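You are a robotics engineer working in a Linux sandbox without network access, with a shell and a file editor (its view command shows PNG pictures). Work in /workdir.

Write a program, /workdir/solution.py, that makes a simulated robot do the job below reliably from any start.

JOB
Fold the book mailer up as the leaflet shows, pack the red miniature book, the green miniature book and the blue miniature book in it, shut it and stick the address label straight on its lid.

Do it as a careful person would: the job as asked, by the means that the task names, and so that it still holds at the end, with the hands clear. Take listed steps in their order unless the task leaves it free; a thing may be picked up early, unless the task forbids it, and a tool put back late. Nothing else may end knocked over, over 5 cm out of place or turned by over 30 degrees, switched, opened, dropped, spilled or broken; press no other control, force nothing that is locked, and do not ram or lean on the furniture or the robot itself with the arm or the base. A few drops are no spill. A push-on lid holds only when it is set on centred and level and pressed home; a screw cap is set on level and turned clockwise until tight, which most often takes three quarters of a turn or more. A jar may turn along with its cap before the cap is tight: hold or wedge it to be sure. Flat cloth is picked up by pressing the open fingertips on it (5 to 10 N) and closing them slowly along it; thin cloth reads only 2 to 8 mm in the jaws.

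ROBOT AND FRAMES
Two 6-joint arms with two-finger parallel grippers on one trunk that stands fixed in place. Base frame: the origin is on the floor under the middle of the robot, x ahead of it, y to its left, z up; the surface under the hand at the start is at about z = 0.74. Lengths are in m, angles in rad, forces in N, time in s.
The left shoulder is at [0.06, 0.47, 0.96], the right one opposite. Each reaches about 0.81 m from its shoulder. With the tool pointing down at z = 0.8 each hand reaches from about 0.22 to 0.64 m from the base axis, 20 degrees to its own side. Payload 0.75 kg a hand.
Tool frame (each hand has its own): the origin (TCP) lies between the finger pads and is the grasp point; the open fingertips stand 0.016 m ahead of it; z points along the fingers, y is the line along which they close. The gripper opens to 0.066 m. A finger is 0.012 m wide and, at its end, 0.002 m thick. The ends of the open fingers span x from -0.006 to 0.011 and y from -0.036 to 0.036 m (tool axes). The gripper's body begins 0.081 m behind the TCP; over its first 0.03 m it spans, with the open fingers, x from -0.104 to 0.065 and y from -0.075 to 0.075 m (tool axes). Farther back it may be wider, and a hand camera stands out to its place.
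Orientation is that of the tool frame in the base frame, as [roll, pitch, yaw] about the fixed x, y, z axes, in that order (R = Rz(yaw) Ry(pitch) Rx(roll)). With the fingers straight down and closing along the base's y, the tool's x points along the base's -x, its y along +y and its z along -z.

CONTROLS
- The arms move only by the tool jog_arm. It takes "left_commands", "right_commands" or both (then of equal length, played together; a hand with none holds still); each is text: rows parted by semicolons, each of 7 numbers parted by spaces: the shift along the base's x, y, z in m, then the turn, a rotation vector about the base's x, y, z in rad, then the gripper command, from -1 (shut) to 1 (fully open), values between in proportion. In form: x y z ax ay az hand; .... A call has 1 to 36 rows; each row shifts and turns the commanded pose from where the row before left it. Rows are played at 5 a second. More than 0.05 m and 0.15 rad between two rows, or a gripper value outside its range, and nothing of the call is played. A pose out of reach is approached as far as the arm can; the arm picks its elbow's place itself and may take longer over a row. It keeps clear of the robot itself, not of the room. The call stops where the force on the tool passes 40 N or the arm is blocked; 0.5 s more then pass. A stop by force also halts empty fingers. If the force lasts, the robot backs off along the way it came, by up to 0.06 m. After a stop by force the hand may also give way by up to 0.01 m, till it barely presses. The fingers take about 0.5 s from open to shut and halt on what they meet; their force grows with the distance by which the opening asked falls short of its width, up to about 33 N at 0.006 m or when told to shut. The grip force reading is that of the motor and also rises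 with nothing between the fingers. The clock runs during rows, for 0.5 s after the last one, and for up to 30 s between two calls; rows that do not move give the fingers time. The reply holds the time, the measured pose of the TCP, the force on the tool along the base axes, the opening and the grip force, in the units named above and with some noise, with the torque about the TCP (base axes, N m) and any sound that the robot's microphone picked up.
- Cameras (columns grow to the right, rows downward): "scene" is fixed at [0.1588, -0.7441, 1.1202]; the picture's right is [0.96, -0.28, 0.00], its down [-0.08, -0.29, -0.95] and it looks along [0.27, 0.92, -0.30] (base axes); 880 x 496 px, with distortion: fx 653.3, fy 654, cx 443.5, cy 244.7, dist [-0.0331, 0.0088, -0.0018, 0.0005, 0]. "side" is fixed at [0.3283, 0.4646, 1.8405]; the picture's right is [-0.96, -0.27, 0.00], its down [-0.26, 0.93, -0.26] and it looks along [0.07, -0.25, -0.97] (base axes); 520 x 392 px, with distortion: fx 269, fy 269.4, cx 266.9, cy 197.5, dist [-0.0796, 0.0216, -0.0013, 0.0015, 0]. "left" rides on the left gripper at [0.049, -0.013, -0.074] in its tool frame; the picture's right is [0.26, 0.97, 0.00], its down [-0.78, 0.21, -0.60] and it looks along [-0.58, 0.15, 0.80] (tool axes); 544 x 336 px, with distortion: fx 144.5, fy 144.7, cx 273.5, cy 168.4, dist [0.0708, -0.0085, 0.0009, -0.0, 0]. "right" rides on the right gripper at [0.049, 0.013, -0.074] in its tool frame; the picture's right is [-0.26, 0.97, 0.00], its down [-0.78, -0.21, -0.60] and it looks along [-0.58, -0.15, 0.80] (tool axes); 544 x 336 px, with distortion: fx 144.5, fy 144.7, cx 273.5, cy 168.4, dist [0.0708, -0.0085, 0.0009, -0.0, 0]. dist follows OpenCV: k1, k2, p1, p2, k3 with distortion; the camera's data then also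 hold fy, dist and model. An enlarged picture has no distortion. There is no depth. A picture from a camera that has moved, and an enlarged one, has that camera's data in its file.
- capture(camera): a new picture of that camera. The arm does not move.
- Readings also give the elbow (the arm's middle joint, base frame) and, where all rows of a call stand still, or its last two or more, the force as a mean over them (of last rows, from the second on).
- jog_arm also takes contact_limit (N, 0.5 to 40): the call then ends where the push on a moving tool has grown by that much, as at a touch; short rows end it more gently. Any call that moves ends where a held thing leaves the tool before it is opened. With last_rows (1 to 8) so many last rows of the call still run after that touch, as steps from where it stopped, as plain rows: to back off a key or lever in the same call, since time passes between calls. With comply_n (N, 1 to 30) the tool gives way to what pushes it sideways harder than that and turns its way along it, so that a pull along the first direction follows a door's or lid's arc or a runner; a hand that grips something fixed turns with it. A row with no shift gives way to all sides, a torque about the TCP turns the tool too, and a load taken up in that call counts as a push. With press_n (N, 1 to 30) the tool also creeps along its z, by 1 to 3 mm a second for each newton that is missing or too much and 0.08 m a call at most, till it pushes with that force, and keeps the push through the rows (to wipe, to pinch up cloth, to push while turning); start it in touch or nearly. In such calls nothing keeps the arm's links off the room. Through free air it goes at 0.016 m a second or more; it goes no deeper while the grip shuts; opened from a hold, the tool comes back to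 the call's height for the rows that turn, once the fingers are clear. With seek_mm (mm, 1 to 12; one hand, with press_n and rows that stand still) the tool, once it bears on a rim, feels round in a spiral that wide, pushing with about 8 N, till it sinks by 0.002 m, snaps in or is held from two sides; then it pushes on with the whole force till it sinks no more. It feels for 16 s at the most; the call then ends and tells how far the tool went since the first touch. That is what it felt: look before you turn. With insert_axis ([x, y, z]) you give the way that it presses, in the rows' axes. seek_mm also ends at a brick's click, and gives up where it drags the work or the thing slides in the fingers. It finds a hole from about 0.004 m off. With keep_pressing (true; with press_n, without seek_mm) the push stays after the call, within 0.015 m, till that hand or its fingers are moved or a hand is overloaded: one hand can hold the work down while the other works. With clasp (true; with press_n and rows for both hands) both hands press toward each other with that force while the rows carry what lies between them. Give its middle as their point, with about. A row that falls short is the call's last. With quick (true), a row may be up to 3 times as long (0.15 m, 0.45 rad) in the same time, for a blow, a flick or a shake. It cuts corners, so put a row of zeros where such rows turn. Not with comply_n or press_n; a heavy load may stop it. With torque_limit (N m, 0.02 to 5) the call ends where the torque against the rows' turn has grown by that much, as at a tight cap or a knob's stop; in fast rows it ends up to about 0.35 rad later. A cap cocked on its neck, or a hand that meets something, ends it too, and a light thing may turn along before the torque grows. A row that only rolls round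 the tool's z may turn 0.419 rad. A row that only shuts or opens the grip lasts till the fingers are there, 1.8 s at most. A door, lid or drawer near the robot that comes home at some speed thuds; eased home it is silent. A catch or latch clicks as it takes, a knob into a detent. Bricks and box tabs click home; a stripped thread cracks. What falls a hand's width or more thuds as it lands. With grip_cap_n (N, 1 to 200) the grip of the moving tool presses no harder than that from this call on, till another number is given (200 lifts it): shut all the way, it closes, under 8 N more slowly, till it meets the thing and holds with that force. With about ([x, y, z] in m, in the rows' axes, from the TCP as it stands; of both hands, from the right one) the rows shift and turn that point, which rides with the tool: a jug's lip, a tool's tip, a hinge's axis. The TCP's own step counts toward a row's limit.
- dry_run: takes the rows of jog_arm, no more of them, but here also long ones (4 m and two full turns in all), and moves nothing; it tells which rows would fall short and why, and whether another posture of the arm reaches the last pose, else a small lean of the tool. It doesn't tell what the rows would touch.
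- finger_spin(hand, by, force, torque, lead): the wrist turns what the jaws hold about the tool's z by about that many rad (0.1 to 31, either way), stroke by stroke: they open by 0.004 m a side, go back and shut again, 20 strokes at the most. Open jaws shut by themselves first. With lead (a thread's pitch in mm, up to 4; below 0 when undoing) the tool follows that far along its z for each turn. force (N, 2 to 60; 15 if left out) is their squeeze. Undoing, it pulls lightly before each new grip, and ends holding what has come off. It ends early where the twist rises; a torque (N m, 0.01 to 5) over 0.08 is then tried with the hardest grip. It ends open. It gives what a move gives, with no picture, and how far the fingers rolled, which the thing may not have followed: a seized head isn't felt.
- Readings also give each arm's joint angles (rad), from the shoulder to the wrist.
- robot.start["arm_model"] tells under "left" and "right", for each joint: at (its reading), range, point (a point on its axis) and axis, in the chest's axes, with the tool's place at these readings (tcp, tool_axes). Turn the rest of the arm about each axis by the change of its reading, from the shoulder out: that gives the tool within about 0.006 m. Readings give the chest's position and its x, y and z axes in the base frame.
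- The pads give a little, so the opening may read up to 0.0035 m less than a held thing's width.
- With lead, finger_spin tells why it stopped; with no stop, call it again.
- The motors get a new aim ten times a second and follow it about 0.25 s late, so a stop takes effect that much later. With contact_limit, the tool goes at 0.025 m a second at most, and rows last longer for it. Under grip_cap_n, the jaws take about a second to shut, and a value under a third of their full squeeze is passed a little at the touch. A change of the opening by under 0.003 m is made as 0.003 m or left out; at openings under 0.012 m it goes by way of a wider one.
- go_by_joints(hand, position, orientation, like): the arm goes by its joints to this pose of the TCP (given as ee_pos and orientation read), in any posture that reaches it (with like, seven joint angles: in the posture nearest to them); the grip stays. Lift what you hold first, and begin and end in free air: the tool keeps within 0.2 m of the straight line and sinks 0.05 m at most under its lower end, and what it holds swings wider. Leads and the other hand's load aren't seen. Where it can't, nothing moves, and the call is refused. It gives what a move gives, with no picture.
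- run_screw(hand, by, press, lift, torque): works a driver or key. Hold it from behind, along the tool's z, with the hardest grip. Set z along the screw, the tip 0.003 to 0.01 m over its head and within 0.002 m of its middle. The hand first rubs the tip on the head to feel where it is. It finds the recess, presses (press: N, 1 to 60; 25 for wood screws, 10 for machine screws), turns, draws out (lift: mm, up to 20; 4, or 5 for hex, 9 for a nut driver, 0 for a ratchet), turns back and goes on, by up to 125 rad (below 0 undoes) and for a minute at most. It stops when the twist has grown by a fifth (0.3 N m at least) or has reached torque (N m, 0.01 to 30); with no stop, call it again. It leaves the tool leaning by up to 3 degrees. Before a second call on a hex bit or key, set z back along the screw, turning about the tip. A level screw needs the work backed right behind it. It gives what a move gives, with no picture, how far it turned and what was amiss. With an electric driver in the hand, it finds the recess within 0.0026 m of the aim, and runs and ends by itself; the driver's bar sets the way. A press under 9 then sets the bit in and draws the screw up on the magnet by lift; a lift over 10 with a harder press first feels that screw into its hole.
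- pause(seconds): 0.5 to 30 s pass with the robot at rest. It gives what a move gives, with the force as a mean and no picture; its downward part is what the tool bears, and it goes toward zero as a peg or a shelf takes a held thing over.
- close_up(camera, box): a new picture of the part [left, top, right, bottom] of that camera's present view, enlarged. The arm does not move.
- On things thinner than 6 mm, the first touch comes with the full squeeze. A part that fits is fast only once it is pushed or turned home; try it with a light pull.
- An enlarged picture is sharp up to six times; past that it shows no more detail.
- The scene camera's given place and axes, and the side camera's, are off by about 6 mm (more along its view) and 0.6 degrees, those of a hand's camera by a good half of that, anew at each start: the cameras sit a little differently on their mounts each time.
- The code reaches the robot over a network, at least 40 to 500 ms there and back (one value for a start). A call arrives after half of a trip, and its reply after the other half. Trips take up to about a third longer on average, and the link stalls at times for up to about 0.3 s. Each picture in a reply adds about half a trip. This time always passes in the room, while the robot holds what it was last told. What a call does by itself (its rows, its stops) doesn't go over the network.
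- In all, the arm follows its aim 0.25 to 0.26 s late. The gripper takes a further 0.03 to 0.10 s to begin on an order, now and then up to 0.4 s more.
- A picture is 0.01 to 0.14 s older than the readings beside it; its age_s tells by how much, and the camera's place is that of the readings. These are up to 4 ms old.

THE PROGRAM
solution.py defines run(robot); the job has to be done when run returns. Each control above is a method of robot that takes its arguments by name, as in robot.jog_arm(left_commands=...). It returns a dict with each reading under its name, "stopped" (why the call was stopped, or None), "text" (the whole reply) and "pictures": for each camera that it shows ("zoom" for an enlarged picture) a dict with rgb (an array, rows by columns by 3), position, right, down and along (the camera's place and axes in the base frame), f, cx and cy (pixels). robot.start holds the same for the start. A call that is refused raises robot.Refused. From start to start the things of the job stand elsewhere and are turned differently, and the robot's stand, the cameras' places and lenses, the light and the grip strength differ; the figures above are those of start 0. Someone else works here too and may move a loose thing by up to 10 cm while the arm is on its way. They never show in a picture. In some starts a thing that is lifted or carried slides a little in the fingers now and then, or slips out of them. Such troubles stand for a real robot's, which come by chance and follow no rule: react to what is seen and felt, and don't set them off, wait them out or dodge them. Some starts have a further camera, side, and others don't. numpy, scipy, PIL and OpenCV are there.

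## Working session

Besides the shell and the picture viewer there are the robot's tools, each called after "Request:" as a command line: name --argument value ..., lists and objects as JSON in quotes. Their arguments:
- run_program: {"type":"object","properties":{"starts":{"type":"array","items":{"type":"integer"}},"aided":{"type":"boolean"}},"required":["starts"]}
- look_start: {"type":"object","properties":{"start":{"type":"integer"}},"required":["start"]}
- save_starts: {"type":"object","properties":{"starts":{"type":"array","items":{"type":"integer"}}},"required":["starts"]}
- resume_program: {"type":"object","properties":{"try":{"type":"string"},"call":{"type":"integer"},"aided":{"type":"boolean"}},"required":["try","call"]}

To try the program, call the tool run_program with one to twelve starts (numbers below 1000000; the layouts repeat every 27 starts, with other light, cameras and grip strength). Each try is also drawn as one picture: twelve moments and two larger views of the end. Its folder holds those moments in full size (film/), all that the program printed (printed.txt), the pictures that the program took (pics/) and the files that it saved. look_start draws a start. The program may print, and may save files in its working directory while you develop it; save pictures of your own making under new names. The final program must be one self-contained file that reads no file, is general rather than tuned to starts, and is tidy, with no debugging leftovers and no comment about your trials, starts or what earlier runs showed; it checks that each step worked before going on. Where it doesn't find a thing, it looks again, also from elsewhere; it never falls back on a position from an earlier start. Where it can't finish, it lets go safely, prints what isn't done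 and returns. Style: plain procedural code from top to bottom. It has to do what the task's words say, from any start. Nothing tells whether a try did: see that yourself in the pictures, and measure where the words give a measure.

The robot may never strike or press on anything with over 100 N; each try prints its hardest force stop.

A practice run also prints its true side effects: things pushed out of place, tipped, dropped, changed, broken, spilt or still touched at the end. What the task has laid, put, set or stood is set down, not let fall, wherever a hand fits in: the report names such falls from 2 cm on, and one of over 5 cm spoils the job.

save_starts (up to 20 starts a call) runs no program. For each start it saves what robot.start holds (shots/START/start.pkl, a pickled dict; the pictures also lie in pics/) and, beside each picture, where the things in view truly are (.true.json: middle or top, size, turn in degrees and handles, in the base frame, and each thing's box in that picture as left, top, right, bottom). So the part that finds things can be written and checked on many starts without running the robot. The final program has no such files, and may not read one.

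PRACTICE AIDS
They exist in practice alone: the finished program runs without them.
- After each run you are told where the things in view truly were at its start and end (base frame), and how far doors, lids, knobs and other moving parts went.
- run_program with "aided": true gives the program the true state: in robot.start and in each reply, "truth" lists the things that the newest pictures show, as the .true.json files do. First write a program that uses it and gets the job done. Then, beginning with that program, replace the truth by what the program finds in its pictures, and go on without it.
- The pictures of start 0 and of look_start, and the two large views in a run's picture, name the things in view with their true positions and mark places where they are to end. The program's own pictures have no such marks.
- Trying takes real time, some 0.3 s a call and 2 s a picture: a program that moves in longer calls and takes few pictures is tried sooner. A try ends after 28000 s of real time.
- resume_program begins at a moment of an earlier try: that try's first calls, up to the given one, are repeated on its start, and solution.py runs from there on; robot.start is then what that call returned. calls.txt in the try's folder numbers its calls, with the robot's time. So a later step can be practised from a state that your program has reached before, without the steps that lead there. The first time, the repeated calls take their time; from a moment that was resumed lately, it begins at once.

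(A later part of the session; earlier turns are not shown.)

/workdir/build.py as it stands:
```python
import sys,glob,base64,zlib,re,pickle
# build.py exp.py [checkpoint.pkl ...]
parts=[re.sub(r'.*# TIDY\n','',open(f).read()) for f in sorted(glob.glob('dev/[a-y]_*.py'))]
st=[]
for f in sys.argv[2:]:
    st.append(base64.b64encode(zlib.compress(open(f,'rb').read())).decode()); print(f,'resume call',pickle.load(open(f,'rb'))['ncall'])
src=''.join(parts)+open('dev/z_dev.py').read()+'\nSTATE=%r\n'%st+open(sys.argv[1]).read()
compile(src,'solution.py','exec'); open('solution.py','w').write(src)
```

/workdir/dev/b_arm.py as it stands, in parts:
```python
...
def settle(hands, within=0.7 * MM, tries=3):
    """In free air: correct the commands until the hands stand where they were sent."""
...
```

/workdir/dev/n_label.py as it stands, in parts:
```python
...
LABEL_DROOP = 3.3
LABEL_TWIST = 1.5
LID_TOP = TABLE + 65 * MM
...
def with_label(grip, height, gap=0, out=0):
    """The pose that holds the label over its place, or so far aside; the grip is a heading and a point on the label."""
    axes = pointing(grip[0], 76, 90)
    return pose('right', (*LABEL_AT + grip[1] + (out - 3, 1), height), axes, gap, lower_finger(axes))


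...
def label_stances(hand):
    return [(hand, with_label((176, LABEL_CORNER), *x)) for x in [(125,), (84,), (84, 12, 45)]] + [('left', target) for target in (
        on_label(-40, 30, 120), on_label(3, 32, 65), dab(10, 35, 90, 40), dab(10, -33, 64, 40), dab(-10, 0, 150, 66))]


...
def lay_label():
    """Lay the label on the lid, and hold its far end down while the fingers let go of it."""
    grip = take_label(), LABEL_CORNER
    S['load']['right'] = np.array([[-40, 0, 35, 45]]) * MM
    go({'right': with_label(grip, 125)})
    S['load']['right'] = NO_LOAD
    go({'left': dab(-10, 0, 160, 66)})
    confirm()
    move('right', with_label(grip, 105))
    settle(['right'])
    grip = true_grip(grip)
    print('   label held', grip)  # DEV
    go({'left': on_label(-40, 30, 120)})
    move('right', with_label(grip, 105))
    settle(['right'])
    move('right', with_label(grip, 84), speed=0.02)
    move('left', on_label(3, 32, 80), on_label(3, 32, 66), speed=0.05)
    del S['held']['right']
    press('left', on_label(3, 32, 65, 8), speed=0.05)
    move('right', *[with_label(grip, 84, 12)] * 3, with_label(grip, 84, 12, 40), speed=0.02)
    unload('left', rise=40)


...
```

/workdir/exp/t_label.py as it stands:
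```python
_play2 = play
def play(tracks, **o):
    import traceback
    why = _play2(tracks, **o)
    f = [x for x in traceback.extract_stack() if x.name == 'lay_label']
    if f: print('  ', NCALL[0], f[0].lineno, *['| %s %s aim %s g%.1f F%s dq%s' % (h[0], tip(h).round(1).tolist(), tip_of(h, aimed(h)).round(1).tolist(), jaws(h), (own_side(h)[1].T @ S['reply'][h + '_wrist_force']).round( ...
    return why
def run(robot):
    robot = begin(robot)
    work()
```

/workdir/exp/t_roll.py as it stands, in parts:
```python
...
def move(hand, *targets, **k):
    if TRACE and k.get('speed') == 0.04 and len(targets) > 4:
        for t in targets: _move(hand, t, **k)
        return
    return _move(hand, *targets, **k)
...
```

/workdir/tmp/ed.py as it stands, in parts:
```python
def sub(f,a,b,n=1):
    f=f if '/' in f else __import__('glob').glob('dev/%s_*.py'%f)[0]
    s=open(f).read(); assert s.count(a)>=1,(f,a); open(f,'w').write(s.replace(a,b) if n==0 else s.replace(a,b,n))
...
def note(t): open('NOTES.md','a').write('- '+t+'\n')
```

```bash
cd /workdir && grep -n "def lower_finger" -A8 dev/*.py; grep -n "def pose" -A16 dev/*.py; grep -n "def park" -A16 dev/*.py; grep -n "^def go(" -A45 dev/*.py; grep -n "^def settle" -A25 dev/*.py; grep -n "^def move" -A25 dev/*.py; grep -n "^def press" -A20 dev/*.py; grep -n "^def unload" -A20 dev/*.py; cat tmp/ed.py; cat runs/139_start173/out.txt | tail -30
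```

```text
dev/d_way.py:188:def lower_finger(axes):
dev/d_way.py-189-    return -np.sign(axes[2, 1])
dev/d_way.py-190-
dev/d_way.py-191-
dev/d_way.py-192-def swung(name, angle, point):
dev/d_way.py-193-    """Where a point (u, v, height in mm) of the flat blank gets to as one crease folds, and the turn."""
dev/d_way.py-194-    panel = PANELS[name]
dev/d_way.py-195-    r, pivot = turn(panel['axis'] * np.radians(angle)), (panel['pivot'] + HALF * UP) / MM
dev/d_way.py-196-    return pivot + r @ (np.array(point, float) - pivot), r
dev/d_way.py:170:def pose(hand, point, axes, gap=0.0, finger=0, push=(0, 0, 0), place=None):
dev/d_way.py-171-    """Tool pose with the fingertips (or one of them) at a point (u, v, height) on the hand's own side."""
dev/d_way.py-172-    o, B = own_side(hand, place)
dev/d_way.py-173-    R = B @ axes
dev/d_way.py-174-    return (o + B @ np.array(point, float) * MM - R @ (TIP + [0, finger * gap * MM / 2, 0]), R * [1, SIDE[hand], 1],
dev/d_way.py-175-            gap * MM, B @ np.array(push, float))
dev/d_way.py-176-
dev/d_way.py-177-
dev/d_way.py-178-def tip_of(hand, target, finger=0):
dev/d_way.py-179-    o, B = own_side(hand)
dev/d_way.py-180-    return B.T @ (target[0] + target[1] @ (TIP + [0, SIDE[hand] * finger * target[2] / 2, 0]) - o) / MM
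dev/d_way.py-181-
dev/d_way.py-182-
dev/d_way.py-183-def tip(hand, finger=0):
dev/d_way.py-184-    """Where the fingertips (or one of them) are: u, v and height in mm, on the hand's own side."""
dev/d_way.py-185-    return tip_of(hand, (*true_pose(hand, S['q'][hand]), S['grip'][hand]), finger)
dev/d_way.py-186-
dev/i_place.py:52:def parked(hand, place=None):
dev/i_place.py-53-    for u, v in [(205, -20), (205, -60), (235, -80), (260, -120), (300, -150)]:
dev/i_place.py-54-        target = pose(hand, (u, v, 185), pointing(180, 23, 0), 66, place=place)
dev/i_place.py-55-        if ease(hand, *target[:2]) > 0:
dev/i_place.py-56-            break
dev/i_place.py-57-    return target
dev/i_place.py-58-
dev/i_place.py-59-
dev/i_place.py:60:def park(*hands):
dev/i_place.py-61-    """Wait beside the mailer, looking at it, out of the other hand's way."""
dev/i_place.py-62-    for hand in hands:
dev/i_place.py-63-        if hand in S['pinch']:
dev/i_place.py-64-            let_go(hand)
dev/i_place.py-65-        if np.linalg.norm(parked(hand)[0] - aimed(hand)[0]) > 25 * MM or S['grip'][hand] < OPEN / 2:
dev/i_place.py-66-            go({hand: parked(hand)})
dev/i_place.py-67-
dev/i_place.py-68-
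dev/i_place.py-69-def ease(hand, p, R):
dev/i_place.py-70-    """How far tool poses lie within the arm's reach and the wrist's range, as a length."""
dev/i_place.py-71-    wrist = p - 0.2 * R[..., 2] - S['model'][hand]['point'][1]
dev/i_place.py-72-    span = np.linalg.norm(wrist, axis=-1)
dev/i_place.py-73-    rise = np.arcsin(wrist[..., 2] / span) + np.arccos(np.clip((0.306 ** 2 + span ** 2 - 0.3 ** 2) / (0.612 * span), -1, 1))
dev/i_place.py-74-    forearm = unit(wrist - 0.306 * (np.cos(rise)[..., None] * unit(wrist * [1, 1, 0]) + np.sin(rise)[..., None] * UP))
dev/i_place.py-75-    bend = np.degrees(np.arccos((forearm * R[..., 2]).sum(-1)))
dev/i_place.py-76-    twist = np.degrees(np.arccos(np.clip((unit(cross(forearm, R[..., 2])) * R[..., 1]).sum(-1), -1, 1)))
dev/d_way.py:83:def go(targets, exact=False):
dev/d_way.py-84-    """Move the hands one after the other through free air to (place, axes[, opening])."""
dev/d_way.py-85-    for hand, target in targets.items():
dev/d_way.py-86-        recover(hand)
dev/d_way.py-87-        stopped = play({hand: route(hand, *target[:3])})
dev/d_way.py-88-        if stopped:
dev/d_way.py-89-            raise Trouble(stopped)
dev/d_way.py-90-    if exact:
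dev/d_way.py-91-        settle(list(targets))
dev/d_way.py-92-
dev/d_way.py-93-
dev/d_way.py-94-def move(hand, *poses, **pace):
dev/d_way.py-95-    """Lead a hand in straight lines through poses."""
dev/d_way.py-96-    stopped = play({hand: glide(hand, poses, **pace)})
dev/d_way.py-97-    if stopped:
dev/d_way.py-98-        raise Trouble(stopped)
dev/d_way.py-99-
dev/d_way.py-100-
dev/d_way.py-101-def press(hand, *poses, **pace):
dev/d_way.py-102-    """Lead a hand through poses that press on something; a stop by force only shows that it presses, and is returned."""
dev/d_way.py-103-    return play({hand: glide(hand, poses, **pace)})
dev/d_way.py-104-
dev/d_way.py-105-
dev/d_way.py-106-def lag(hand, target):
dev/d_way.py-107-    return target[0] - true_pose(hand, S['q'][hand])[0]
dev/d_way.py-108-
dev/d_way.py-109-
dev/d_way.py-110-def creep(hand, poses, ahead=FREE):
dev/d_way.py-111-    """Lead a loaded hand through poses one by one, aiming ahead by what it lags; returns how far ahead that is at the end."""
dev/d_way.py-112-    for target in poses:
dev/d_way.py-113-        move(hand, (target[0] + ahead, *target[1:]), speed=0.05)
dev/d_way.py-114-        ahead = ahead + 0.8 * lag(hand, target)
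dev/d_way.py-115-        ahead /= max(1, np.linalg.norm(ahead) / (20 * MM))
dev/d_way.py-116-    return ahead
dev/d_way.py-117-
dev/d_way.py-118-
dev/d_way.py-119-def jaws(hand):
dev/d_way.py-120-    return S['reply'][hand + '_finger_gap'] / MM
dev/d_way.py-121-
dev/d_way.py-122-
dev/d_way.py-123-def limit_grip(hand, force):
dev/d_way.py-124-    if S['cap'][hand] != force:
dev/d_way.py-125-        play({hand: [(S['aim'][hand], S['grip'][hand], S['push'][hand])]}, grip_cap_n=force)
dev/d_way.py-126-        S['cap'][hand] = force
dev/d_way.py-127-
dev/d_way.py-128-
dev/b_arm.py:183:def settle(hands, within=0.7 * MM, tries=3):
dev/b_arm.py-184-    """In free air: correct the commands until the hands stand where they were sent."""
dev/b_arm.py-185-    for attempt in range(tries + 1):
dev/b_arm.py-186-        late = {}
dev/b_arm.py-187-        for hand in hands:
dev/b_arm.py-188-            aim, q = S['aim'][hand], S['q'][hand]
dev/b_arm.py-189-            miss = aim - q
dev/b_arm.py-190-            for j in np.flatnonzero(np.abs(S['way'][hand]) > 0.99):
dev/b_arm.py-191-                S['trim'][hand][int(S['way'][hand][j] > 0), j] += np.clip(0.7 * miss[j], -0.006, 0.006)
dev/b_arm.py-192-            if np.linalg.norm(chain(hand, aim)[0] - chain(hand, q)[0]) > within and attempt < tries:
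dev/b_arm.py-193-                S['way'][hand] = np.where(np.abs(miss) > np.radians(0.06), np.sign(miss), S['way'][hand])
dev/b_arm.py-194-                late[hand] = [(aim, S['grip'][hand], FREE)] * 2
dev/b_arm.py-195-        if not late or play(late):
dev/b_arm.py-196-            return
dev/b_arm.py-197-
dev/b_arm.py-198-
dev/b_arm.py-199-def glide(hand, poses, speed=0.04, spin=0.5):
dev/b_arm.py-200-    """Rows that lead in straight lines through true tool poses (place, axes, opening, push), at speed m/s."""
dev/b_arm.py-201-    q = S['aim'][hand]
dev/b_arm.py-202-    p0, R0 = true_pose(hand, q)
dev/b_arm.py-203-    gap0, push0 = S['grip'][hand], S['push'][hand]
dev/b_arm.py-204-    rows = []
dev/b_arm.py-205-    for p, R, gap, push in poses:
dev/b_arm.py-206-        swing = turn_of(R @ R0.T)
dev/b_arm.py-207-        n = max(1, int(np.ceil(5 * max(np.linalg.norm(p - p0) / speed, np.linalg.norm(swing) / spin,
dev/b_arm.py-208-                                       np.linalg.norm(push - push0) / 30) - 0.01)))
dev/d_way.py:94:def move(hand, *poses, **pace):
dev/d_way.py-95-    """Lead a hand in straight lines through poses."""
dev/d_way.py-96-    stopped = play({hand: glide(hand, poses, **pace)})
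dev/d_way.py-97-    if stopped:
dev/d_way.py-98-        raise Trouble(stopped)
dev/d_way.py-99-
dev/d_way.py-100-
dev/d_way.py-101-def press(hand, *poses, **pace):
dev/d_way.py-102-    """Lead a hand through poses that press on something; a stop by force only shows that it presses, and is returned."""
dev/d_way.py-103-    return play({hand: glide(hand, poses, **pace)})
dev/d_way.py-104-
dev/d_way.py-105-
dev/d_way.py-106-def lag(hand, target):
dev/d_way.py-107-    return target[0] - true_pose(hand, S['q'][hand])[0]
dev/d_way.py-108-
dev/d_way.py-109-
dev/d_way.py-110-def creep(hand, poses, ahead=FREE):
dev/d_way.py-111-    """Lead a loaded hand through poses one by one, aiming ahead by what it lags; returns how far ahead that is at the end."""
dev/d_way.py-112-    for target in poses:
dev/d_way.py-113-        move(hand, (target[0] + ahead, *target[1:]), speed=0.05)
dev/d_way.py-114-        ahead = ahead + 0.8 * lag(hand, target)
dev/d_way.py-115-        ahead /= max(1, np.linalg.norm(ahead) / (20 * MM))
dev/d_way.py-116-    return ahead
dev/d_way.py-117-
dev/d_way.py-118-
dev/d_way.py-119-def jaws(hand):
dev/d_way.py:101:def press(hand, *poses, **pace):
dev/d_way.py-102-    """Lead a hand through poses that press on something; a stop by force only shows that it presses, and is returned."""
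dev/d_way.py-103-    return play({hand: glide(hand, poses, **pace)})
dev/d_way.py-104-
dev/d_way.py-105-
dev/d_way.py-106-def lag(hand, target):
dev/d_way.py-107-    return target[0] - true_pose(hand, S['q'][hand])[0]
dev/d_way.py-108-
dev/d_way.py-109-
dev/d_way.py-110-def creep(hand, poses, ahead=FREE):
dev/d_way.py-111-    """Lead a loaded hand through poses one by one, aiming ahead by what it lags; returns how far ahead that is at the end."""
dev/d_way.py-112-    for target in poses:
dev/d_way.py-113-        move(hand, (target[0] + ahead, *target[1:]), speed=0.05)
dev/d_way.py-114-        ahead = ahead + 0.8 * lag(hand, target)
dev/d_way.py-115-        ahead /= max(1, np.linalg.norm(ahead) / (20 * MM))
dev/d_way.py-116-    return ahead
dev/d_way.py-117-
dev/d_way.py-118-
dev/d_way.py-119-def jaws(hand):
dev/d_way.py-120-    return S['reply'][hand + '_finger_gap'] / MM
dev/d_way.py-121-
--
dev/m_shut.py:48:def press_wall(hand):
dev/m_shut.py-49-    """Hold the mailer down by the top of a side wall, clear of the lid."""
dev/m_shut.py-50-    go({hand: on_wall(hand, 95)}, True)
dev/m_shut.py-51-    confirm()
dev/m_shut.py-52-    for u in (98.5, 96, 101):
dev/m_shut.py-53-        move(hand, on_wall(hand, 85, u=u), on_wall(hand, 70, u=u), speed=0.06)
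dev/m_shut.py-54-        settle([hand])
dev/m_shut.py-55-        press(hand, on_wall(hand, 66, 3, u), on_wall(hand, 66, 12, u), speed=0.04)
dev/m_shut.py-56-        print('   on wall', tip(hand))  # DEV
dev/m_shut.py-57-        if tip(hand)[2] > 61:
dev/m_shut.py-58-            return
dev/m_shut.py-59-        let_go(hand, 0, 30)
dev/m_shut.py-60-    raise Trouble('the finger slips off the side wall')
dev/m_shut.py-61-
dev/m_shut.py-62-
dev/m_shut.py-63-def round_tuck(hand, lid, tuck, gap=0, d=27):
dev/m_shut.py-64-    r = turn([np.radians(lid + tuck), 0, 0])
dev/m_shut.py-65-    along = r @ pointing(180, np.interp(lid + tuck, [0, 40], [16, 5]))[:, 2]
dev/m_shut.py-66-    return pose(hand, on_top('tuck', lid, tuck, 25, d, -2), facing(along, r @ (0, -1, 0)), gap)
dev/m_shut.py-67-
dev/m_shut.py-68-
--
dev/m_shut.py:117:def press_lid(hand):
dev/m_shut.py-118-    """Press the lid's front edge down; that counts only where the finger gets down to the rim."""
dev/m_shut.py-119-    move(hand, over_lid(hand, 78, 66, 30, 6, 2), over_lid(hand, 90, 66, 28, 6, 3), speed=0.04)
dev/m_shut.py-120-    press(hand, *[over_lid(hand, 90, 66, 28, 6, 14)] * 2)
dev/m_shut.py-121-    print('   lid pressed', tip(hand, -1))  # DEV
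dev/m_shut.py-122-    S['pressed']['lid'] += int(tip(hand, -1)[2] < 66)
dev/m_shut.py-123-    expect({'lid': 90, 'tuck': 90})
dev/m_shut.py-124-
dev/m_shut.py-125-
dev/m_shut.py-126-def shut_lid(hand):
dev/m_shut.py-127-    """Fold the tuck down, lead it in behind the front wall and press the lid home."""
dev/m_shut.py-128-    go({hand: drawn_back(over_tuck(hand, 25), 15)}, True)
dev/m_shut.py-129-    confirm('lid')
dev/m_shut.py-130-    move(hand, drawn_back(over_tuck(hand, 25), 15), *[over_tuck(hand, tuck) for tuck in range(25, 120, 15)], speed=0.04)
dev/m_shut.py-131-    corner = lid_pinched(hand, 10 + 0.5 * fold('lid'))
dev/m_shut.py-132-    move(hand, *[corner] * 2, speed=0.03)
dev/m_shut.py-133-    ahead = creep(hand, [corner] * 3)
dev/m_shut.py-134-    print('   corner', tip(hand) - tip_of(hand, corner), ahead / MM)  # DEV
dev/m_shut.py-135-    if lag(hand, corner) @ corner[1][:, 2] > 7 * MM:
dev/m_shut.py-136-        raise Trouble('the fingers do not get round the tuck')
dev/m_shut.py-137-    ahead = creep(hand, [lid_pinched(hand, lid) for lid in (20, 30, 38, 45, 50, 55, 60, 66, 72)], ahead)
--
dev/m_shut.py:199:def press_home():
dev/m_shut.py-200-    """Press a nearly shut lid once more."""
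dev/m_shut.py-201-    hand = bring(home_stances, HANDS)
dev/m_shut.py-202-    park(*HANDS)
dev/m_shut.py-203-    go({hand: over_lid(hand, 55, 66, 30, 6)})
dev/m_shut.py-204-    confirm()
dev/m_shut.py-205-    press_lid(hand)
dev/m_shut.py-206-    unload(hand, rise=50)
dev/m_shut.py-207-    park(*HANDS)
dev/m_shut.py-208-    locate('lid')
dev/d_way.py:142:def unload(*hands, rise=18):
dev/d_way.py-143-    """Take the push off the fingertips, then lift them straight up."""
dev/d_way.py-144-    rows = {}
dev/d_way.py-145-    for hand in hands:
dev/d_way.py-146-        p, R, gap, _ = aimed(hand)
dev/d_way.py-147-        p = np.r_[true_pose(hand, S['q'][hand])[0][:2], p[2]]
dev/d_way.py-148-        rows[hand] = glide(hand, [(p + height * MM * UP, R, gap, FREE) for height in (0, 4, rise)], 0.1)
dev/d_way.py-149-    play(rows)
dev/d_way.py-150-
dev/d_way.py-151-
dev/d_way.py-152-def let_go(hand, gap=40, by=60):
dev/d_way.py-153-    """Take the push off, open the fingers and draw them back."""
dev/d_way.py-154-    p, R, grip, _ = aimed(hand)
dev/d_way.py-155-    move(hand, (p, R, grip, FREE), *[(p, R, gap * MM, FREE)] * 3)
dev/d_way.py-156-    S['pinch'].pop(hand, None)
dev/d_way.py-157-    withdraw(hand, by)
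dev/d_way.py-158-
dev/d_way.py-159-
dev/d_way.py-160-# ---------------------------------------------------------------- poses on the mailer
dev/d_way.py-161-# Steps are written for the right hand, in mm from the middle of the base, and mirrored for the left.
dev/d_way.py-162-
def sub(f,a,b,n=1):
    f=f if '/' in f else __import__('glob').glob('dev/%s_*.py'%f)[0]
    s=open(f).read(); assert s.count(a)>=1,(f,a); open(f,'w').write(s.replace(a,b) if n==0 else s.replace(a,b,n))
def between(f,a,b,new):
    f=f if '/' in f else __import__('glob').glob('dev/%s_*.py'%f)[0]
    s=open(f).read(); i=s.index(a); j=s.index(b,i) if b else len(s); open(f,'w').write(s[:i]+new+s[j:])
def note(t): open('NOTES.md','a').write('- '+t+'\n')
   607 2388 | r [450.6, -79.2, 75.2] aim [450.6, -78.3, 75.0] g24.4 F[-1, -5, 6] dq[-0.1, 0.1, -0.0, -0.2, 0.2, 0.1]
   608 2388 | r [450.8, -78.5, 75.5] aim [450.6, -78.3, 75.0] g24.4 F[0, -3, -7] dq[-0.1, 0.0, -0.1, -0.1, 0.2, -0.1]
   609 2388 | r [449.6, -79.2, 104.3] aim [450.6, -78.3, 105.0] g0.1 F[2, 6, -8] dq[0.2, -0.1, 0.2, -0.1, -0.3, -0.4]
   610 2388 | r [449.7, -78.3, 135.0] aim [450.6, -78.3, 135.0] g0.1 F[3, 6, -9] dq[0.2, -0.1, 0.0, 0.0, -0.2, -0.3]
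   611 2390 | r [24.4, -37.0, 126.2] aim [26.0, -34.5, 125.0] g0.1 F[8, -7, 5] dq[0.4, -0.2, 0.2, 0.3, -0.2, 0.0]
   612 2392 | l [10.9, 0.2, 162.0] aim [10.0, -0.0, 160.0] g65.9 F[10, -7, -1] dq[-0.1, -0.4, 0.2, 0.0, -0.0, -0.2]
    ~ 614 stick_label/lay_label/c m[0,1,0] n214 s0.78  | e[0,0,0] L=91(-7)
   615 2394 | r [24.2, -36.5, 107.4] aim [26.0, -34.5, 105.0] g0.1 F[7, -7, 6] dq[0.3, -0.3, 0.0, -0.1, -0.3, 0.4]
   616 2395 | r [25.0, -35.3, 107.1] aim [26.0, -34.5, 105.0] g0.1 F[5, -5, 6] dq[0.1, -0.2, -0.0, 0.0, 0.0, -0.1]
   617 2395 | r [25.9, -34.6, 104.5] aim [26.0, -34.5, 105.0] g0.1 F[5, -7, 5] dq[-0.0, 0.2, -0.1, 0.0, 0.2, -0.2]
   label seen [6.9 2.  0. ]
    label [ 8.2  0.2 95. ] -0.0 21
   label held (np.float64(177.49366504779275), array([ 18.9, -36.6]))
   620 2398 | l [40.7, 32.1, 123.4] aim [40.0, 30.0, 120.0] g0.0 F[-8, 7, -3] dq[-0.3, -0.4, 0.0, 0.3, -0.1, -0.4]
   621 2399 | r [24.8, -37.1, 102.4] aim [23.9, -35.6, 105.0] g0.1 F[7, -7, 5] dq[0.1, 0.0, 0.5, 0.5, -0.0, -0.6]
   622 2400 | r [24.8, -36.5, 103.1] aim [23.9, -35.6, 105.0] g0.1 F[5, -7, 4] dq[0.0, 0.0, 0.2, -0.0, -0.1, -0.1]
   623 2400 | r [24.4, -36.2, 103.5] aim [23.9, -35.6, 105.0] g0.1 F[6, -7, 3] dq[0.0, 0.0, 0.1, -0.0, -0.1, -0.0]
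   624 2400 | r [24.2, -36.2, 103.8] aim [23.9, -35.6, 105.0] g0.1 F[5, -7, 3] dq[0.0, 0.1, 0.1, -0.1, -0.0, 0.2]
   625 2401 | r [23.7, -33.7, 87.3] aim [23.9, -35.6, 84.0] g0.1 F[7, -7, 6] dq[-0.0, -0.2, 0.0, 0.5, 0.1, -0.1]
   626 2402 | l [-2.8, 31.8, 67.7] aim [-3.0, 32.0, 66.0] g0.0 F[1, -1, 6] dq[0.0, -0.3, 0.0, -0.2, 0.2, 0.2]
   627 2404 | l [-3.4, 31.8, 66.7] aim [-3.0, 32.0, 65.0] g0.0 F[2, -1, 10] dq[0.1, -0.3, 0.4, -0.2, -0.6, 0.2]
   628 2405 | r [62.2, -36.3, 86.7] aim [62.5, -35.5, 89.8] g11.5 F[-7, 8, -10] dq[0.1, 0.4, -0.1, -0.0, -0.1, -0.4]
   629 2406 | l [-2.7, 29.7, 104.1] aim [-3.1, 31.4, 105.0] g0.0 F[-1, 1, -8] dq[0.1, -0.1, 0.4, 0.4, -0.3, -0.8]
    ~ 633 stick_label/label_on_lid m[3,-2,1] n412 s0.86  | e[-1,-1,0] L=91(-6)
   label seen [ 7.9 -0.5 -2.2]
    label [ 8.3 -1.4 64. ] -1.6 3
    ~ 648 stick_label/label_on_lid m[0,0,0] n404 s0.87  | e[0,-1,0] 
   label seen [ 7.9 -0.1 -1.8]
    label [ 8.1 -1.1 64. ] -1.6 3
    ~ 653 stick_label m[0,0,0] n399 s0.78 L85 | e[0,-1,0] 
```

```bash
cd /workdir && cp old/solution_run114.py solution.py && cat dev/c_shape.py | head -120
```

```text
# ---------------------------------------------------------------- the mailer's shape

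HALF = 1.5 * MM


def make_panels():
    """The die-cut's panels, flat: u to the right, v toward the lid, in the card's middle plane."""
    panels = {}

    def add(name, parent, pivot, axis, outline):
        panels[name] = dict(parent=parent, pivot=np.array([*pivot, 0]) * MM, axis=np.array(axis, float),
                            outline=np.array(outline, float) * MM)

    def mirrored(half):
        return half + [(-u, v) for u, v in half[::-1]]

    notch = [(10.8 * np.cos(a), -114.3 + 11 * np.sin(a)) for a in np.radians([0, 30, 60, 88])]
    corner = [(64.3 + 23 * np.sin(a), 248 + 23 * np.cos(a)) for a in np.radians([0, 22.5, 45, 67.5, 90])]
    add('base', None, (0, 51.5), (-1, 0, 0), mirrored([(103.2, 51.5), (103.2, -51.5)]))
    add('front', 'base', (0, -51.5), (-1, 0, 0), mirrored([(100.2, -51.5), (100.2, -114.3)] + notch))
    add('back', 'base', (0, 51.5), (1, 0, 0), mirrored([(100.2, 114.6), (100.2, 51.5)]))
    add('lid', 'back', (0, 114.6), (1, 0, 0), mirrored([(92.3, 214.3), (92.3, 114.6)]))
    add('tuck', 'lid', (0, 214.3), (1, 0, 0), mirrored(corner + [(87.3, 214.3)]))
    ear = [(100, 112.6), (122.8, 111), (147.3, 96.7), (147.3, 59.3), (143.4, 55), (100, 54.2)]
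    for side, s in SIDE.items():
        for name, parent, outline in [
                ('back ear', 'back', ear),
                ('front ear', 'front', [(u, -v) for u, v in ear[::-1]]),
                ('outer', 'base', [(103.2, 51.5), (110, 52.9), (166.4, 52.9), (166.4, -52.9), (110, -52.9), (103.2, -51.5)]),
                ('top', side + ' outer', [(166.4, 48.7), (173.1, 48.7), (173.1, -48.7), (166.4, -48.7)]),
                ('inner', side + ' top', [(173.1, 48.6), (234.2, 45.7), (234.2, -45.7), (173.1, -48.6)]),
                ('wing', 'lid', [(92.1, 207.8), (146, 188.8), (146, 160), (138.4, 148), (128.5, 135), (118.6, 126.3),
                                 (110.2, 121.4), (100.2, 118.2), (92.1, 117.4)])]:
            add(side + ' ' + name, parent, (s * outline[0][0], 0), (0, -s, 0), [(s * u, v) for u, v in outline][::s])
    return panels


PANELS = make_panels()


def panel_frames(folds):
    """For each panel, the rotation and shift that take its flat points to where the folds put them."""
    frames = {}
    for name, panel in PANELS.items():
        R, t = frames.get(panel['parent'], (np.eye(3), np.zeros(3)))
        r = turn(panel['axis'] * np.radians(folds.get(name, 0.0)))
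        frames[name] = (R @ r, t + R @ (panel['pivot'] - r @ panel['pivot']))
    return frames


def box_frame(place=None):
    x, y, yaw = S['box'] if place is None else place
    return np.array([x, y, TABLE + HALF]), about_z(yaw)


def panel_points(outline, step=10 * MM):
    """Points that cover a flat panel."""
    x, y = np.meshgrid(*[np.arange(a, b, step) for a, b in zip(outline.min(0), outline.max(0))])
    inside = [p for p in np.c_[x.ravel(), y.ravel()] if cv2.pointPolygonTest(outline.astype('f4'), tuple(p), False) > 0]
    edges = [a + f * (b - a) for a, b in zip(outline, np.roll(outline, -1, 0))
             for f in np.arange(0, 1, step / np.linalg.norm(b - a))]
    return np.pad(np.array(inside + edges), ((0, 0), (0, 1)))


def panel_chart():
    """Which panel lies at each millimetre of the flat blank, whose base is at the chart's middle."""
    chart = np.full((601, 601), -1, 'i2')
    for k, panel in enumerate(PANELS.values()):
        cv2.fillPoly(chart, [np.round((panel['outline'] / MM + 300) * 16).astype('i4')], k, shift=4)
    return chart


def panel_edges():
    """Points along the panels' edges: place, outward normal, own panel, and the panel beyond (-1 for none)."""
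    edges = []
    for k, panel in enumerate(PANELS.values()):
        for a, b in zip(panel['outline'], np.roll(panel['outline'], -1, 0)):
            n = max(1, int(np.linalg.norm(b - a) / (4 * MM)))
            out = unit([a[1] - b[1], b[0] - a[0]])
            for x in a + (np.arange(n)[:, None] + 0.5) / n * (b - a):
                beyond = max(CHART[tuple(np.round(x / MM + d * out + 300).astype(int)[::-1])] for d in (2, 4))
                edges.append(([*x, 0], [*out, 0], k, beyond))
    return [np.array(column) for column in zip(*edges)]


def riders(name):
    """The panels that a crease carries along."""
    return [name] + [rider for child, panel in PANELS.items() if panel['parent'] == name for rider in riders(child)]


COVER = {name: panel_points(panel['outline']) for name, panel in PANELS.items()}
CHART = panel_chart()
EDGE, EDGE_OUT, EDGE_PANEL, EDGE_BEYOND = panel_edges()
CARRIES = np.array([[other in riders(name) for other in PANELS] for name in PANELS])


def card_points(folds):
    """Points all over the folded mailer, in its own axes."""
    return np.concatenate([COVER[name] @ R.T + t for name, (R, t) in panel_frames(folds).items()])
```

```bash
cd /workdir && python3 - <<'E'
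exec(open('tmp/ed.py').read())
sub('n',"""    move('right', with_label(grip, 84), speed=0.02)
""","""    move('right', with_label(grip, 88), speed=0.02)
    settle(['right'], tries=2)
""")
sub('n',"""*[with_label(grip, 84, 12)] * 3, with_label(grip, 84, 12, 40), speed=0.02)
""","""*[with_label(grip, 88, 12)] * 3, with_label(grip, 88, 12, 40), speed=0.02)
    move('right', with_label(grip, 125, 12, 60), speed=0.08)
""")
sub('n',"[(125,), (84,), (84, 12, 45)]","[(125,), (88,), (88, 12, 45)]")
E
grep -n "stick the label on \[" runs/135_*/out.txt runs/126_*/out.txt | head -40; python3 build.py exp/t_label.py runs/135_start173/ck_598.pkl
```

```text
runs/135_start173/out.txt:139:>> stick the label on [598, 1054s] 380,90,-85 B91 F89 LW90 L85 RW88 T88
runs/135_start174/out.txt:155:>> stick the label on [681, 1215s] 366,19,-90 B92 F88 LW90 L85 RW90 T90
runs/135_start175/out.txt:151:>> stick the label on [629, 1065s] 362,94,-91 B91 F89 LW90 L85 RW89 T88
runs/135_start176/out.txt:149:>> stick the label on [629, 1021s] 366,101,-90 B90 F89 LW90 L86 RW89 T88
runs/135_start177/out.txt:151:>> stick the label on [621, 1113s] 361,98,-93 B90 F89 LW90 L86 RW89 T88
runs/135_start178/out.txt:143:>> stick the label on [602, 966s] 379,65,-90 B91 F89 LW90 L85 RW90 T90
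runs/135_start179/out.txt:152:>> stick the label on [625, 1121s] 361,93,-93 B90 F89 LW90 L86 RW88 T88
runs/135_start180/out.txt:145:>> stick the label on [614, 1192s] 361,99,-91 B90 F89 LW90 L86 RW89 T88
runs/135_start181/out.txt:146:>> stick the label on [625, 961s] 381,87,-89 B91 F89 LW90 L85 RW90 T90
runs/135_start182/out.txt:150:>> stick the label on [623, 1037s] 363,101,-89 B91 F89 LW90 L85 RW90 T90
runs/135_start183/out.txt:153:>> stick the label on [657, 1040s] 361,95,-89 B90 F89 LW90 L86 RW88 T88
runs/135_start184/out.txt:143:>> stick the label on [589, 956s] 364,100,-91 B90 F89 LW90 L86 RW89 T88
runs/126_start152/out.txt:143:>> stick the label on [596, 953s] 373,83,-94 B90 F89 LW90 L86 RW88 T88
runs/126_start162/out.txt:137:>> stick the label on [575, 986s] 359,97,-91 B90 F89 LW90 L86 RW89 T88
runs/126_start163/out.txt:135:>> stick the label on [575, 979s] 365,92,-90 B91 F89 LW90 L85 RW90 T88
runs/126_start164/out.txt:143:>> stick the label on [611, 1059s] 354,106,-84 B91 F89 LW90 L85 RW89 T90
runs/126_start165/out.txt:143:>> stick the label on [615, 1077s] 410,70,-90 B91 F89 LW90 L85 RW89 T90
runs/126_start168/out.txt:144:>> stick the label on [611, 1017s] 395,90,-88 B92 F88 LW90 L86 RW89 T90
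runs/126_start169/out.txt:145:>> stick the label on [610, 992s] 360,102,-88 B91 F89 LW90 L86 RW89 T90
runs/126_start170/out.txt:137:>> stick the label on [592, 1042s] 418,64,-92 B91 F89 LW90 L85 RW89 T88
runs/126_start171/out.txt:148:>> stick the label on [620, 1134s] 360,95,-92 B90 F89 LW90 L86 RW89 T88
runs/126_start172/out.txt:135:>> stick the label on [580, 1009s] 365,100,-91 B91 F88 LW90 L85 RW90 T88
runs/135_start173/ck_598.pkl resume call 598
```

Request:
resume_program --try "135_start173" --call 598 --aided true

```text
start 173: the program ran to its end; ended at 1180 s after 56 calls; force stops 0; side effects: none; picture: runs/140_start173/film.png
truly, at the start (base frame, m): book mailer middle [0.377, 0.075, 0.741], turned -116.0 degrees; miniature book middle [0.57, 0.324, 0.76], turned 8.0 degrees; book mailer inside top [0.38, 0.073, 0.743], turned -116.0 degrees; miniature book middle [0.549, 0.43, 0.76], turned 11.0 degrees; miniature book middle [0.528, 0.535, 0.76], turned 14.0 degrees; address label middle [0.378, -0.344, 0.815], turned -87.0 degrees; book mailer right front ear middle [0.25, 0.0, 0.741], turned to -0.0 degrees (shut 90.0, open 0.0); book mailer right outer wall middle [0.318, -0.047, 0.741], turned to -0.0 degrees (shut 90.0, open 0.0); book mailer right wall top middle [0.303, -0.078, 0.741], turned to -0.0 degrees (shut 90.0, open 0.0); book mailer right inner wall middle [0.289, -0.109, 0.741], turned to -0.0 degrees (shut 90.0, open 0.0); book mailer front wall middle [0.302, 0.111, 0.741], turned to 0.0 degrees (shut 90.0, open 0.0); book mailer right back ear middle [0.397, -0.071, 0.741], turned to 0.0 degrees (shut 90.0, open 0.0); book mailer back wall middle [0.452, 0.039, 0.741], turned to -0.0 degrees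 (shut 90.0, open 0.0); book mailer right lid wing middle [0.475, -0.1, 0.741], turned to 0.0 degrees (shut 90.0, open 0.0); book mailer left front ear middle [0.356, 0.221, 0.741], turned to -0.0 degrees (shut 90.0, open 0.0); book mailer lid middle [0.525, 0.004, 0.741], turned to -0.0 degrees (shut 90.0, open 0.0)
truly, at the end (base frame, m): address label middle [0.38, 0.082, 0.804], turned -86.0 degrees; book mailer left wall top middle [0.375, 0.19, 0.804], turned to 94.5 degrees (shut 90.0, open 0.0); book mailer right wall top middle [0.392, -0.009, 0.804], turned to 94.6 degrees (shut 90.0, open 0.0); book mailer left outer wall middle [0.375, 0.193, 0.773], turned to 89.6 degrees (shut 90.0, open 0.0); book mailer left lid wing middle [0.377, 0.183, 0.779], turned to 89.0 degrees (shut 90.0, open 0.0); book mailer left inner wall middle [0.375, 0.186, 0.773], turned to 84.8 degrees (shut 90.0, open 0.0); book mailer right outer wall middle [0.392, -0.013, 0.773], turned to 89.6 degrees (shut 90.0, open 0.0); book mailer right lid wing middle [0.393, -0.002, 0.779], turned to 89.0 degrees (shut 90.0, open 0.0); book mailer right inner wall middle [0.392, -0.006, 0.773], turned to 84.7 degrees (shut 90.0, open 0.0); book mailer lid middle [0.384, 0.09, 0.802], turned to 91.5 degrees (shut 90.0, open 0.0); book mailer front wall middle [0.332, 0.086, 0.773], turned to 89.2 degrees (shut 90.0, open 0.0); book mailer tuck flap middle [0.335, 0.086, 0.772], turned to 88.1 degrees (shut 90.0, open 0.0); book mailer back wall middle [0.434, 0.095, 0.773], turned to 91.2 degrees (shut 90.0, open 0.0); label feeder middle [0.421, -0.341, 0.777], turned -87.0 degrees; book board middle [0.549, 0.43, 0.746], turned 11.0 degrees
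truly, parts that move: book mailer right front ear turns from 90 (shut) to 0 (open) degrees: -0 at the start, -0 to 89.5 on the way, 89.5 at the end; book mailer right outer wall turns from 90 (shut) to 0 (open) degrees: -0 at the start, -0 to 89.6 on the way, 89.6 at the end; book mailer right wall top turns from 90 (shut) to 0 (open) degrees: -0 at the start, -0 to 94.6 on the way, 94.6 at the end; book mailer right inner wall turns from 90 (shut) to 0 (open) degrees: -0 at the start, -0 to 84.7 on the way, 84.7 at the end; book mailer front wall turns from 90 (shut) to 0 (open) degrees: 0 at the start, 0 to 89.2 on the way, 89.2 at the end; book mailer right back ear turns from 90 (shut) to 0 (open) degrees: 0 at the start, 0 to 0 on the way, 0 at the end; book mailer back wall turns from 90 (shut) to 0 (open) degrees: -0 at the start, -0 to 91.2 on the way, 91.2 at the end; book mailer right lid wing turns from 90 (shut) to 0 (open) degrees: 0 at the start, 0 to 89 on the way, 89 at the end
```

```bash
cd /workdir && tail -22 runs/140_start173/out.txt | cut -c1-150; python3 build.py exp/t_label.py runs/135_start175/ck_629.pkl
```

```text
   label seen [7.9 1.  0.3]
    label [ 9.8 -0.6 92. ] -0.1 22
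   label held (np.float64(177.22715818928913), array([ 19., -36.]))
   619 2398 | l [41.4, 30.4, 121.4] aim [40.0, 30.0, 120.0] g0.0 F[-9, 9, -4] dq[-0.2, -0.4, 0.4, 0.1, -0.2, -0.0]
   620 2399 | r [25.6, -35.5, 104.7] aim [24.0, -35.0, 105.0] g0.1 F[7, -8, 6] dq[-0.0, -0.3, 0.5, 0.2, -0.1, -0.3]
   621 2400 | r [24.8, -34.9, 104.9] aim [24.0, -35.0, 105.0] g0.1 F[7, -9, 6] dq[-0.0, -0.2, 0.2, 0.1, -0.2, -0.1]
   622 2400 | r [23.4, -35.7, 104.5] aim [24.0, -35.0, 105.0] g0.1 F[6, -9, 6] dq[0.0, 0.2, -0.2, -0.3, 0.2, -0.1]
   623 2400 | r [24.4, -36.3, 103.3] aim [24.0, -35.0, 105.0] g0.1 F[-8, 9, -9] dq[-0.0, 0.2, 0.1, -0.2, 0.2, 0.1]
   624 2401 | r [24.3, -33.2, 89.5] aim [24.0, -35.0, 88.0] g0.1 F[7, -7, 7] dq[-0.2, -0.0, -0.1, -0.0, 0.1, 0.3]
   625 2402 | r [23.4, -34.8, 87.8] aim [24.0, -35.0, 88.0] g0.1 F[-2, 2, 3] dq[0.1, 0.1, 0.0, 0.4, -0.1, -0.5]
   626 2403 | l [-3.3, 33.1, 68.2] aim [-3.0, 32.0, 66.0] g0.0 F[0, 1, 6] dq[-0.1, -0.3, 0.3, 0.8, -0.5, -1.1]
   627 2405 | l [-3.0, 31.9, 66.8] aim [-3.0, 32.0, 65.0] g0.0 F[-2, 2, 12] dq[0.1, -0.3, 0.3, -0.2, -0.3, 0.3]
   628 2406 | r [60.8, -35.0, 92.8] aim [62.5, -34.9, 93.8] g12.5 F[-9, 8, -10] dq[0.2, 0.3, -0.3, 0.3, -0.1, -0.0]
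   629 2407 | r [80.2, -36.3, 131.4] aim [82.5, -34.9, 130.8] g12.5 F[-7, 8, -8] dq[0.4, 0.0, 0.0, 0.8, -0.0, -0.7]
   630 2408 | l [-2.9, 30.6, 106.5] aim [-2.7, 31.5, 105.0] g0.0 F[-1, 0, -7] dq[0.1, -0.2, 0.1, 0.1, 0.1, -0.5]
    ~ 634 stick_label/label_on_lid m[-1,-1,0] n414 s0.86  | e[0,-1,0] 
   label seen [ 8.  -3.  -0.6]
    label [ 8.1 -3.6 64. ] -1.1 3
    ~ 649 stick_label/label_on_lid m[0,0,0] n394 s0.86  | e[0,-1,0] 
   label seen [ 8.  -2.7 -0.4]
    label [ 8.2 -3.5 64. ] -1.0 3
    ~ 654 stick_label m[0,0,0] n406 s0.79 L85 | e[0,-1,0] L=92(-7)
runs/135_start175/ck_629.pkl resume call 629
```

Request:
resume_program --try "135_start175" --call 629 --aided true

```text
start 175: the program ran to its end; ended at 1184 s after 56 calls; force stops 0; side effects: none; picture: runs/141_start175/film.png
truly, at the start (base frame, m): book mailer middle [0.323, 0.078, 0.741], turned -74.0 degrees; miniature book middle [0.571, 0.569, 0.76], turned 129.0 degrees; book mailer inside top [0.327, 0.079, 0.743], turned -74.0 degrees; miniature book middle [0.491, 0.497, 0.76], turned 132.0 degrees; miniature book middle [0.411, 0.425, 0.76], turned 135.0 degrees; address label middle [0.304, -0.296, 0.815], turned -56.0 degrees; book mailer right outer wall middle [0.36, -0.052, 0.741], turned to -0.0 degrees (shut 90.0, open 0.0); book mailer right back ear middle [0.435, -0.017, 0.741], turned to 0.0 degrees (shut 90.0, open 0.0); book mailer right wall top middle [0.37, -0.085, 0.741], turned to -0.0 degrees (shut 90.0, open 0.0); book mailer right front ear middle [0.279, -0.062, 0.741], turned to -0.0 degrees (shut 90.0, open 0.0); book mailer back wall middle [0.403, 0.101, 0.741], turned to -0.0 degrees (shut 90.0, open 0.0); book mailer front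 wall middle [0.243, 0.055, 0.741], turned to 0.0 degrees (shut 90.0, open 0.0); book mailer right inner wall middle [0.38, -0.118, 0.741], turned to -0.0 degrees (shut 90.0, open 0.0); book mailer right lid wing middle [0.513, 0.013, 0.741], turned to 0.0 degrees (shut 90.0, open 0.0); book mailer lid middle [0.481, 0.124, 0.741], turned to -0.0 degrees (shut 90.0, open 0.0); book board middle [0.491, 0.497, 0.746], turned 132.0 degrees
truly, at the end (base frame, m): book mailer middle [0.363, 0.094, 0.741], turned -91.0 degrees; miniature book middle [0.364, 0.036, 0.751], turned 88.0 degrees; book mailer inside top [0.367, 0.094, 0.743], turned -91.0 degrees; miniature book middle [0.372, 0.145, 0.751], turned -94.0 degrees; miniature book middle [0.366, 0.091, 0.751], turned -94.0 degrees; address label middle [0.357, 0.087, 0.804], turned -92.0 degrees; book mailer left wall top middle [0.365, 0.194, 0.805], turned to 87.5 degrees (shut 90.0, open 0.0); book mailer right wall top middle [0.362, -0.006, 0.804], turned to 92.2 degrees (shut 90.0, open 0.0); book mailer left outer wall middle [0.365, 0.197, 0.773], turned to 89.6 degrees (shut 90.0, open 0.0); book mailer left lid wing middle [0.366, 0.186, 0.779], turned to 89.1 degrees (shut 90.0, open 0.0); book mailer left front ear middle [0.335, 0.194, 0.772], turned to 89.5 degrees (shut 90.0, open 0.0); book mailer left inner wall middle [0.364, 0.19, 0.774], turned to 91.9 degrees (shut 90.0, open 0.0); book mailer right outer wall middle [0.362, -0.01, 0.773], turned to 89.6 degrees (shut 90.0, open 0.0); book mailer right lid wing middle [0.364, 0.002, 0.779], turned to 89.1 degrees (shut 90.0, open 0.0); book mailer left back ear middle [0.393, 0.194, 0.771], turned to 89.5 degrees (shut 90.0, open 0.0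); book mailer right front ear middle [0.333, -0.006, 0.772], turned to 90.0 degrees (shut 90.0, open 0.0)
truly, parts that move: book mailer right outer wall turns from 90 (shut) to 0 (open) degrees: -0 at the start, -0.7 to 90.5 on the way, 89.6 at the end; book mailer right back ear turns from 90 (shut) to 0 (open) degrees: 0 at the start, -60.4 to 172 on the way, 90.1 at the end; book mailer right wall top turns from 90 (shut) to 0 (open) degrees: -0 at the start, -0.4 to 99 on the way, 92.2 at the end; book mailer right front ear turns from 90 (shut) to 0 (open) degrees: -0 at the start, -74.8 to 172 on the way, 90 at the end; book mailer back wall turns from 90 (shut) to 0 (open) degrees: -0 at the start, -0 to 91.2 on the way, 91.2 at the end; book mailer front wall turns from 90 (shut) to 0 (open) degrees: 0 at the start, 0 to 160.2 on the way, 89.2 at the end; book mailer right inner wall turns from 90 (shut) to 0 (open) degrees: -0 at the start, -0 to 118.8 on the way, 87.2 at the end; book mailer right lid wing turns from 90 (shut) to 0 (open) degrees: 0 at the start, -14.6 to 172 on the way, 89.1 at the end
```

```bash
cd /workdir; tail -20 runs/141_start175/out.txt | cut -c1-150; grep -n "88" dev/n_label.py; ls runs | tail -3
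```

```text
   649 2398 | l [41.4, 31.4, 117.7] aim [40.0, 30.0, 120.0] g0.0 F[-5, 6, -4] dq[-0.2, 0.4, -0.2, -0.1, 0.2, 0.0]
   650 2399 | r [24.0, -36.0, 105.7] aim [23.5, -36.8, 105.0] g0.1 F[6, -6, 5] dq[0.0, -0.1, 0.2, 0.8, 0.2, -0.8]
   651 2400 | r [24.1, -36.0, 105.2] aim [23.5, -36.8, 105.0] g0.1 F[6, -6, 5] dq[-0.0, 0.0, 0.2, 0.6, 0.3, -0.7]
   652 2400 | r [22.5, -36.4, 105.6] aim [23.5, -36.8, 105.0] g0.1 F[3, -2, 3] dq[-0.1, 0.1, -0.4, -0.8, -0.2, 0.6]
   653 2400 | r [23.9, -35.8, 105.2] aim [23.5, -36.8, 105.0] g0.1 F[-1, 2, 4] dq[-0.1, 0.1, 0.1, 0.4, 0.2, -0.5]
   654 2401 | r [24.4, -36.4, 88.4] aim [23.5, -36.8, 88.0] g0.1 F[6, -4, 6] dq[-0.1, -0.3, 0.2, -0.3, -0.5, 0.5]
   655 2402 | r [23.4, -36.6, 87.2] aim [23.5, -36.8, 88.0] g0.1 F[6, -5, 6] dq[0.0, 0.1, -0.0, 0.2, -0.0, -0.4]
   656 2402 | r [23.1, -37.6, 88.3] aim [23.5, -36.8, 88.0] g0.1 F[0, 0, -8] dq[0.0, 0.1, -0.1, -0.2, 0.3, 0.0]
   657 2403 | l [-2.9, 32.6, 67.2] aim [-3.0, 32.0, 66.0] g0.0 F[0, 1, 9] dq[-0.2, -0.1, 0.0, 0.9, 0.0, -0.6]
   658 2405 | l [-3.1, 32.8, 66.1] aim [-3.0, 32.0, 65.0] g0.0 F[7, -8, 16] dq[-0.1, -0.1, -0.0, 0.1, -0.0, 0.5]
   659 2406 | r [61.4, -36.9, 94.8] aim [62.0, -36.8, 93.8] g12.1 F[-8, 5, -9] dq[0.1, -0.1, -0.0, 0.1, -0.1, -0.1]
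   660 2407 | r [81.0, -36.4, 132.9] aim [82.0, -36.8, 130.8] g12.1 F[-6, 7, -9] dq[-0.0, -0.0, -0.3, -0.2, 0.2, 0.3]
   661 2408 | l [-4.0, 34.6, 104.0] aim [-3.0, 32.8, 105.0] g0.0 F[1, -1, -7] dq[-0.1, 0.4, -0.3, 0.2, -0.1, -0.4]
    ~ 665 stick_label/label_on_lid m[0,-1,0] n289 s0.86  | e[1,-1,0] L=92(-6)
   label seen [ 6.5 -3.5 -0.9]
    label [ 6.2 -5.2 64. ] -1.4 3
    ~ 680 stick_label/label_on_lid m[0,0,0] n297 s0.85  | e[1,-1,0] L=92(-6)
   label seen [ 6.5 -3.6 -0.7]
    label [ 6.2 -5.6 64. ] -1.4 3
    ~ 685 stick_label m[0,-1,0] n379 s0.77 L85 | e[1,-1,0] 
80:    return [(hand, with_label((176, LABEL_CORNER), *x)) for x in [(125,), (88,), (88, 12, 45)]] + [('left', target) for target in (
125:    move('right', with_label(grip, 88), speed=0.02)
130:    move('right', *[with_label(grip, 88, 12)] * 3, with_label(grip, 88, 12, 40), speed=0.02)
139_start173
140_start173
141_start175
```

```bash
cd /workdir && python3 - <<'E'
exec(open('tmp/ed.py').read())
sub('n',"(out - 3, 1)","(out - 3, 4)")
sub('n',"LABEL_TWIST = 1.5","LABEL_TWIST = 2.3")
note('label laid from 88 (was 84), lift before park; twist 2.3, v +4 (runs 140,141 ok)')
E
python3 build.py exp/t_label.py runs/135_start174/ck_681.pkl
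```

```text
runs/135_start174/ck_681.pkl resume call 681
```

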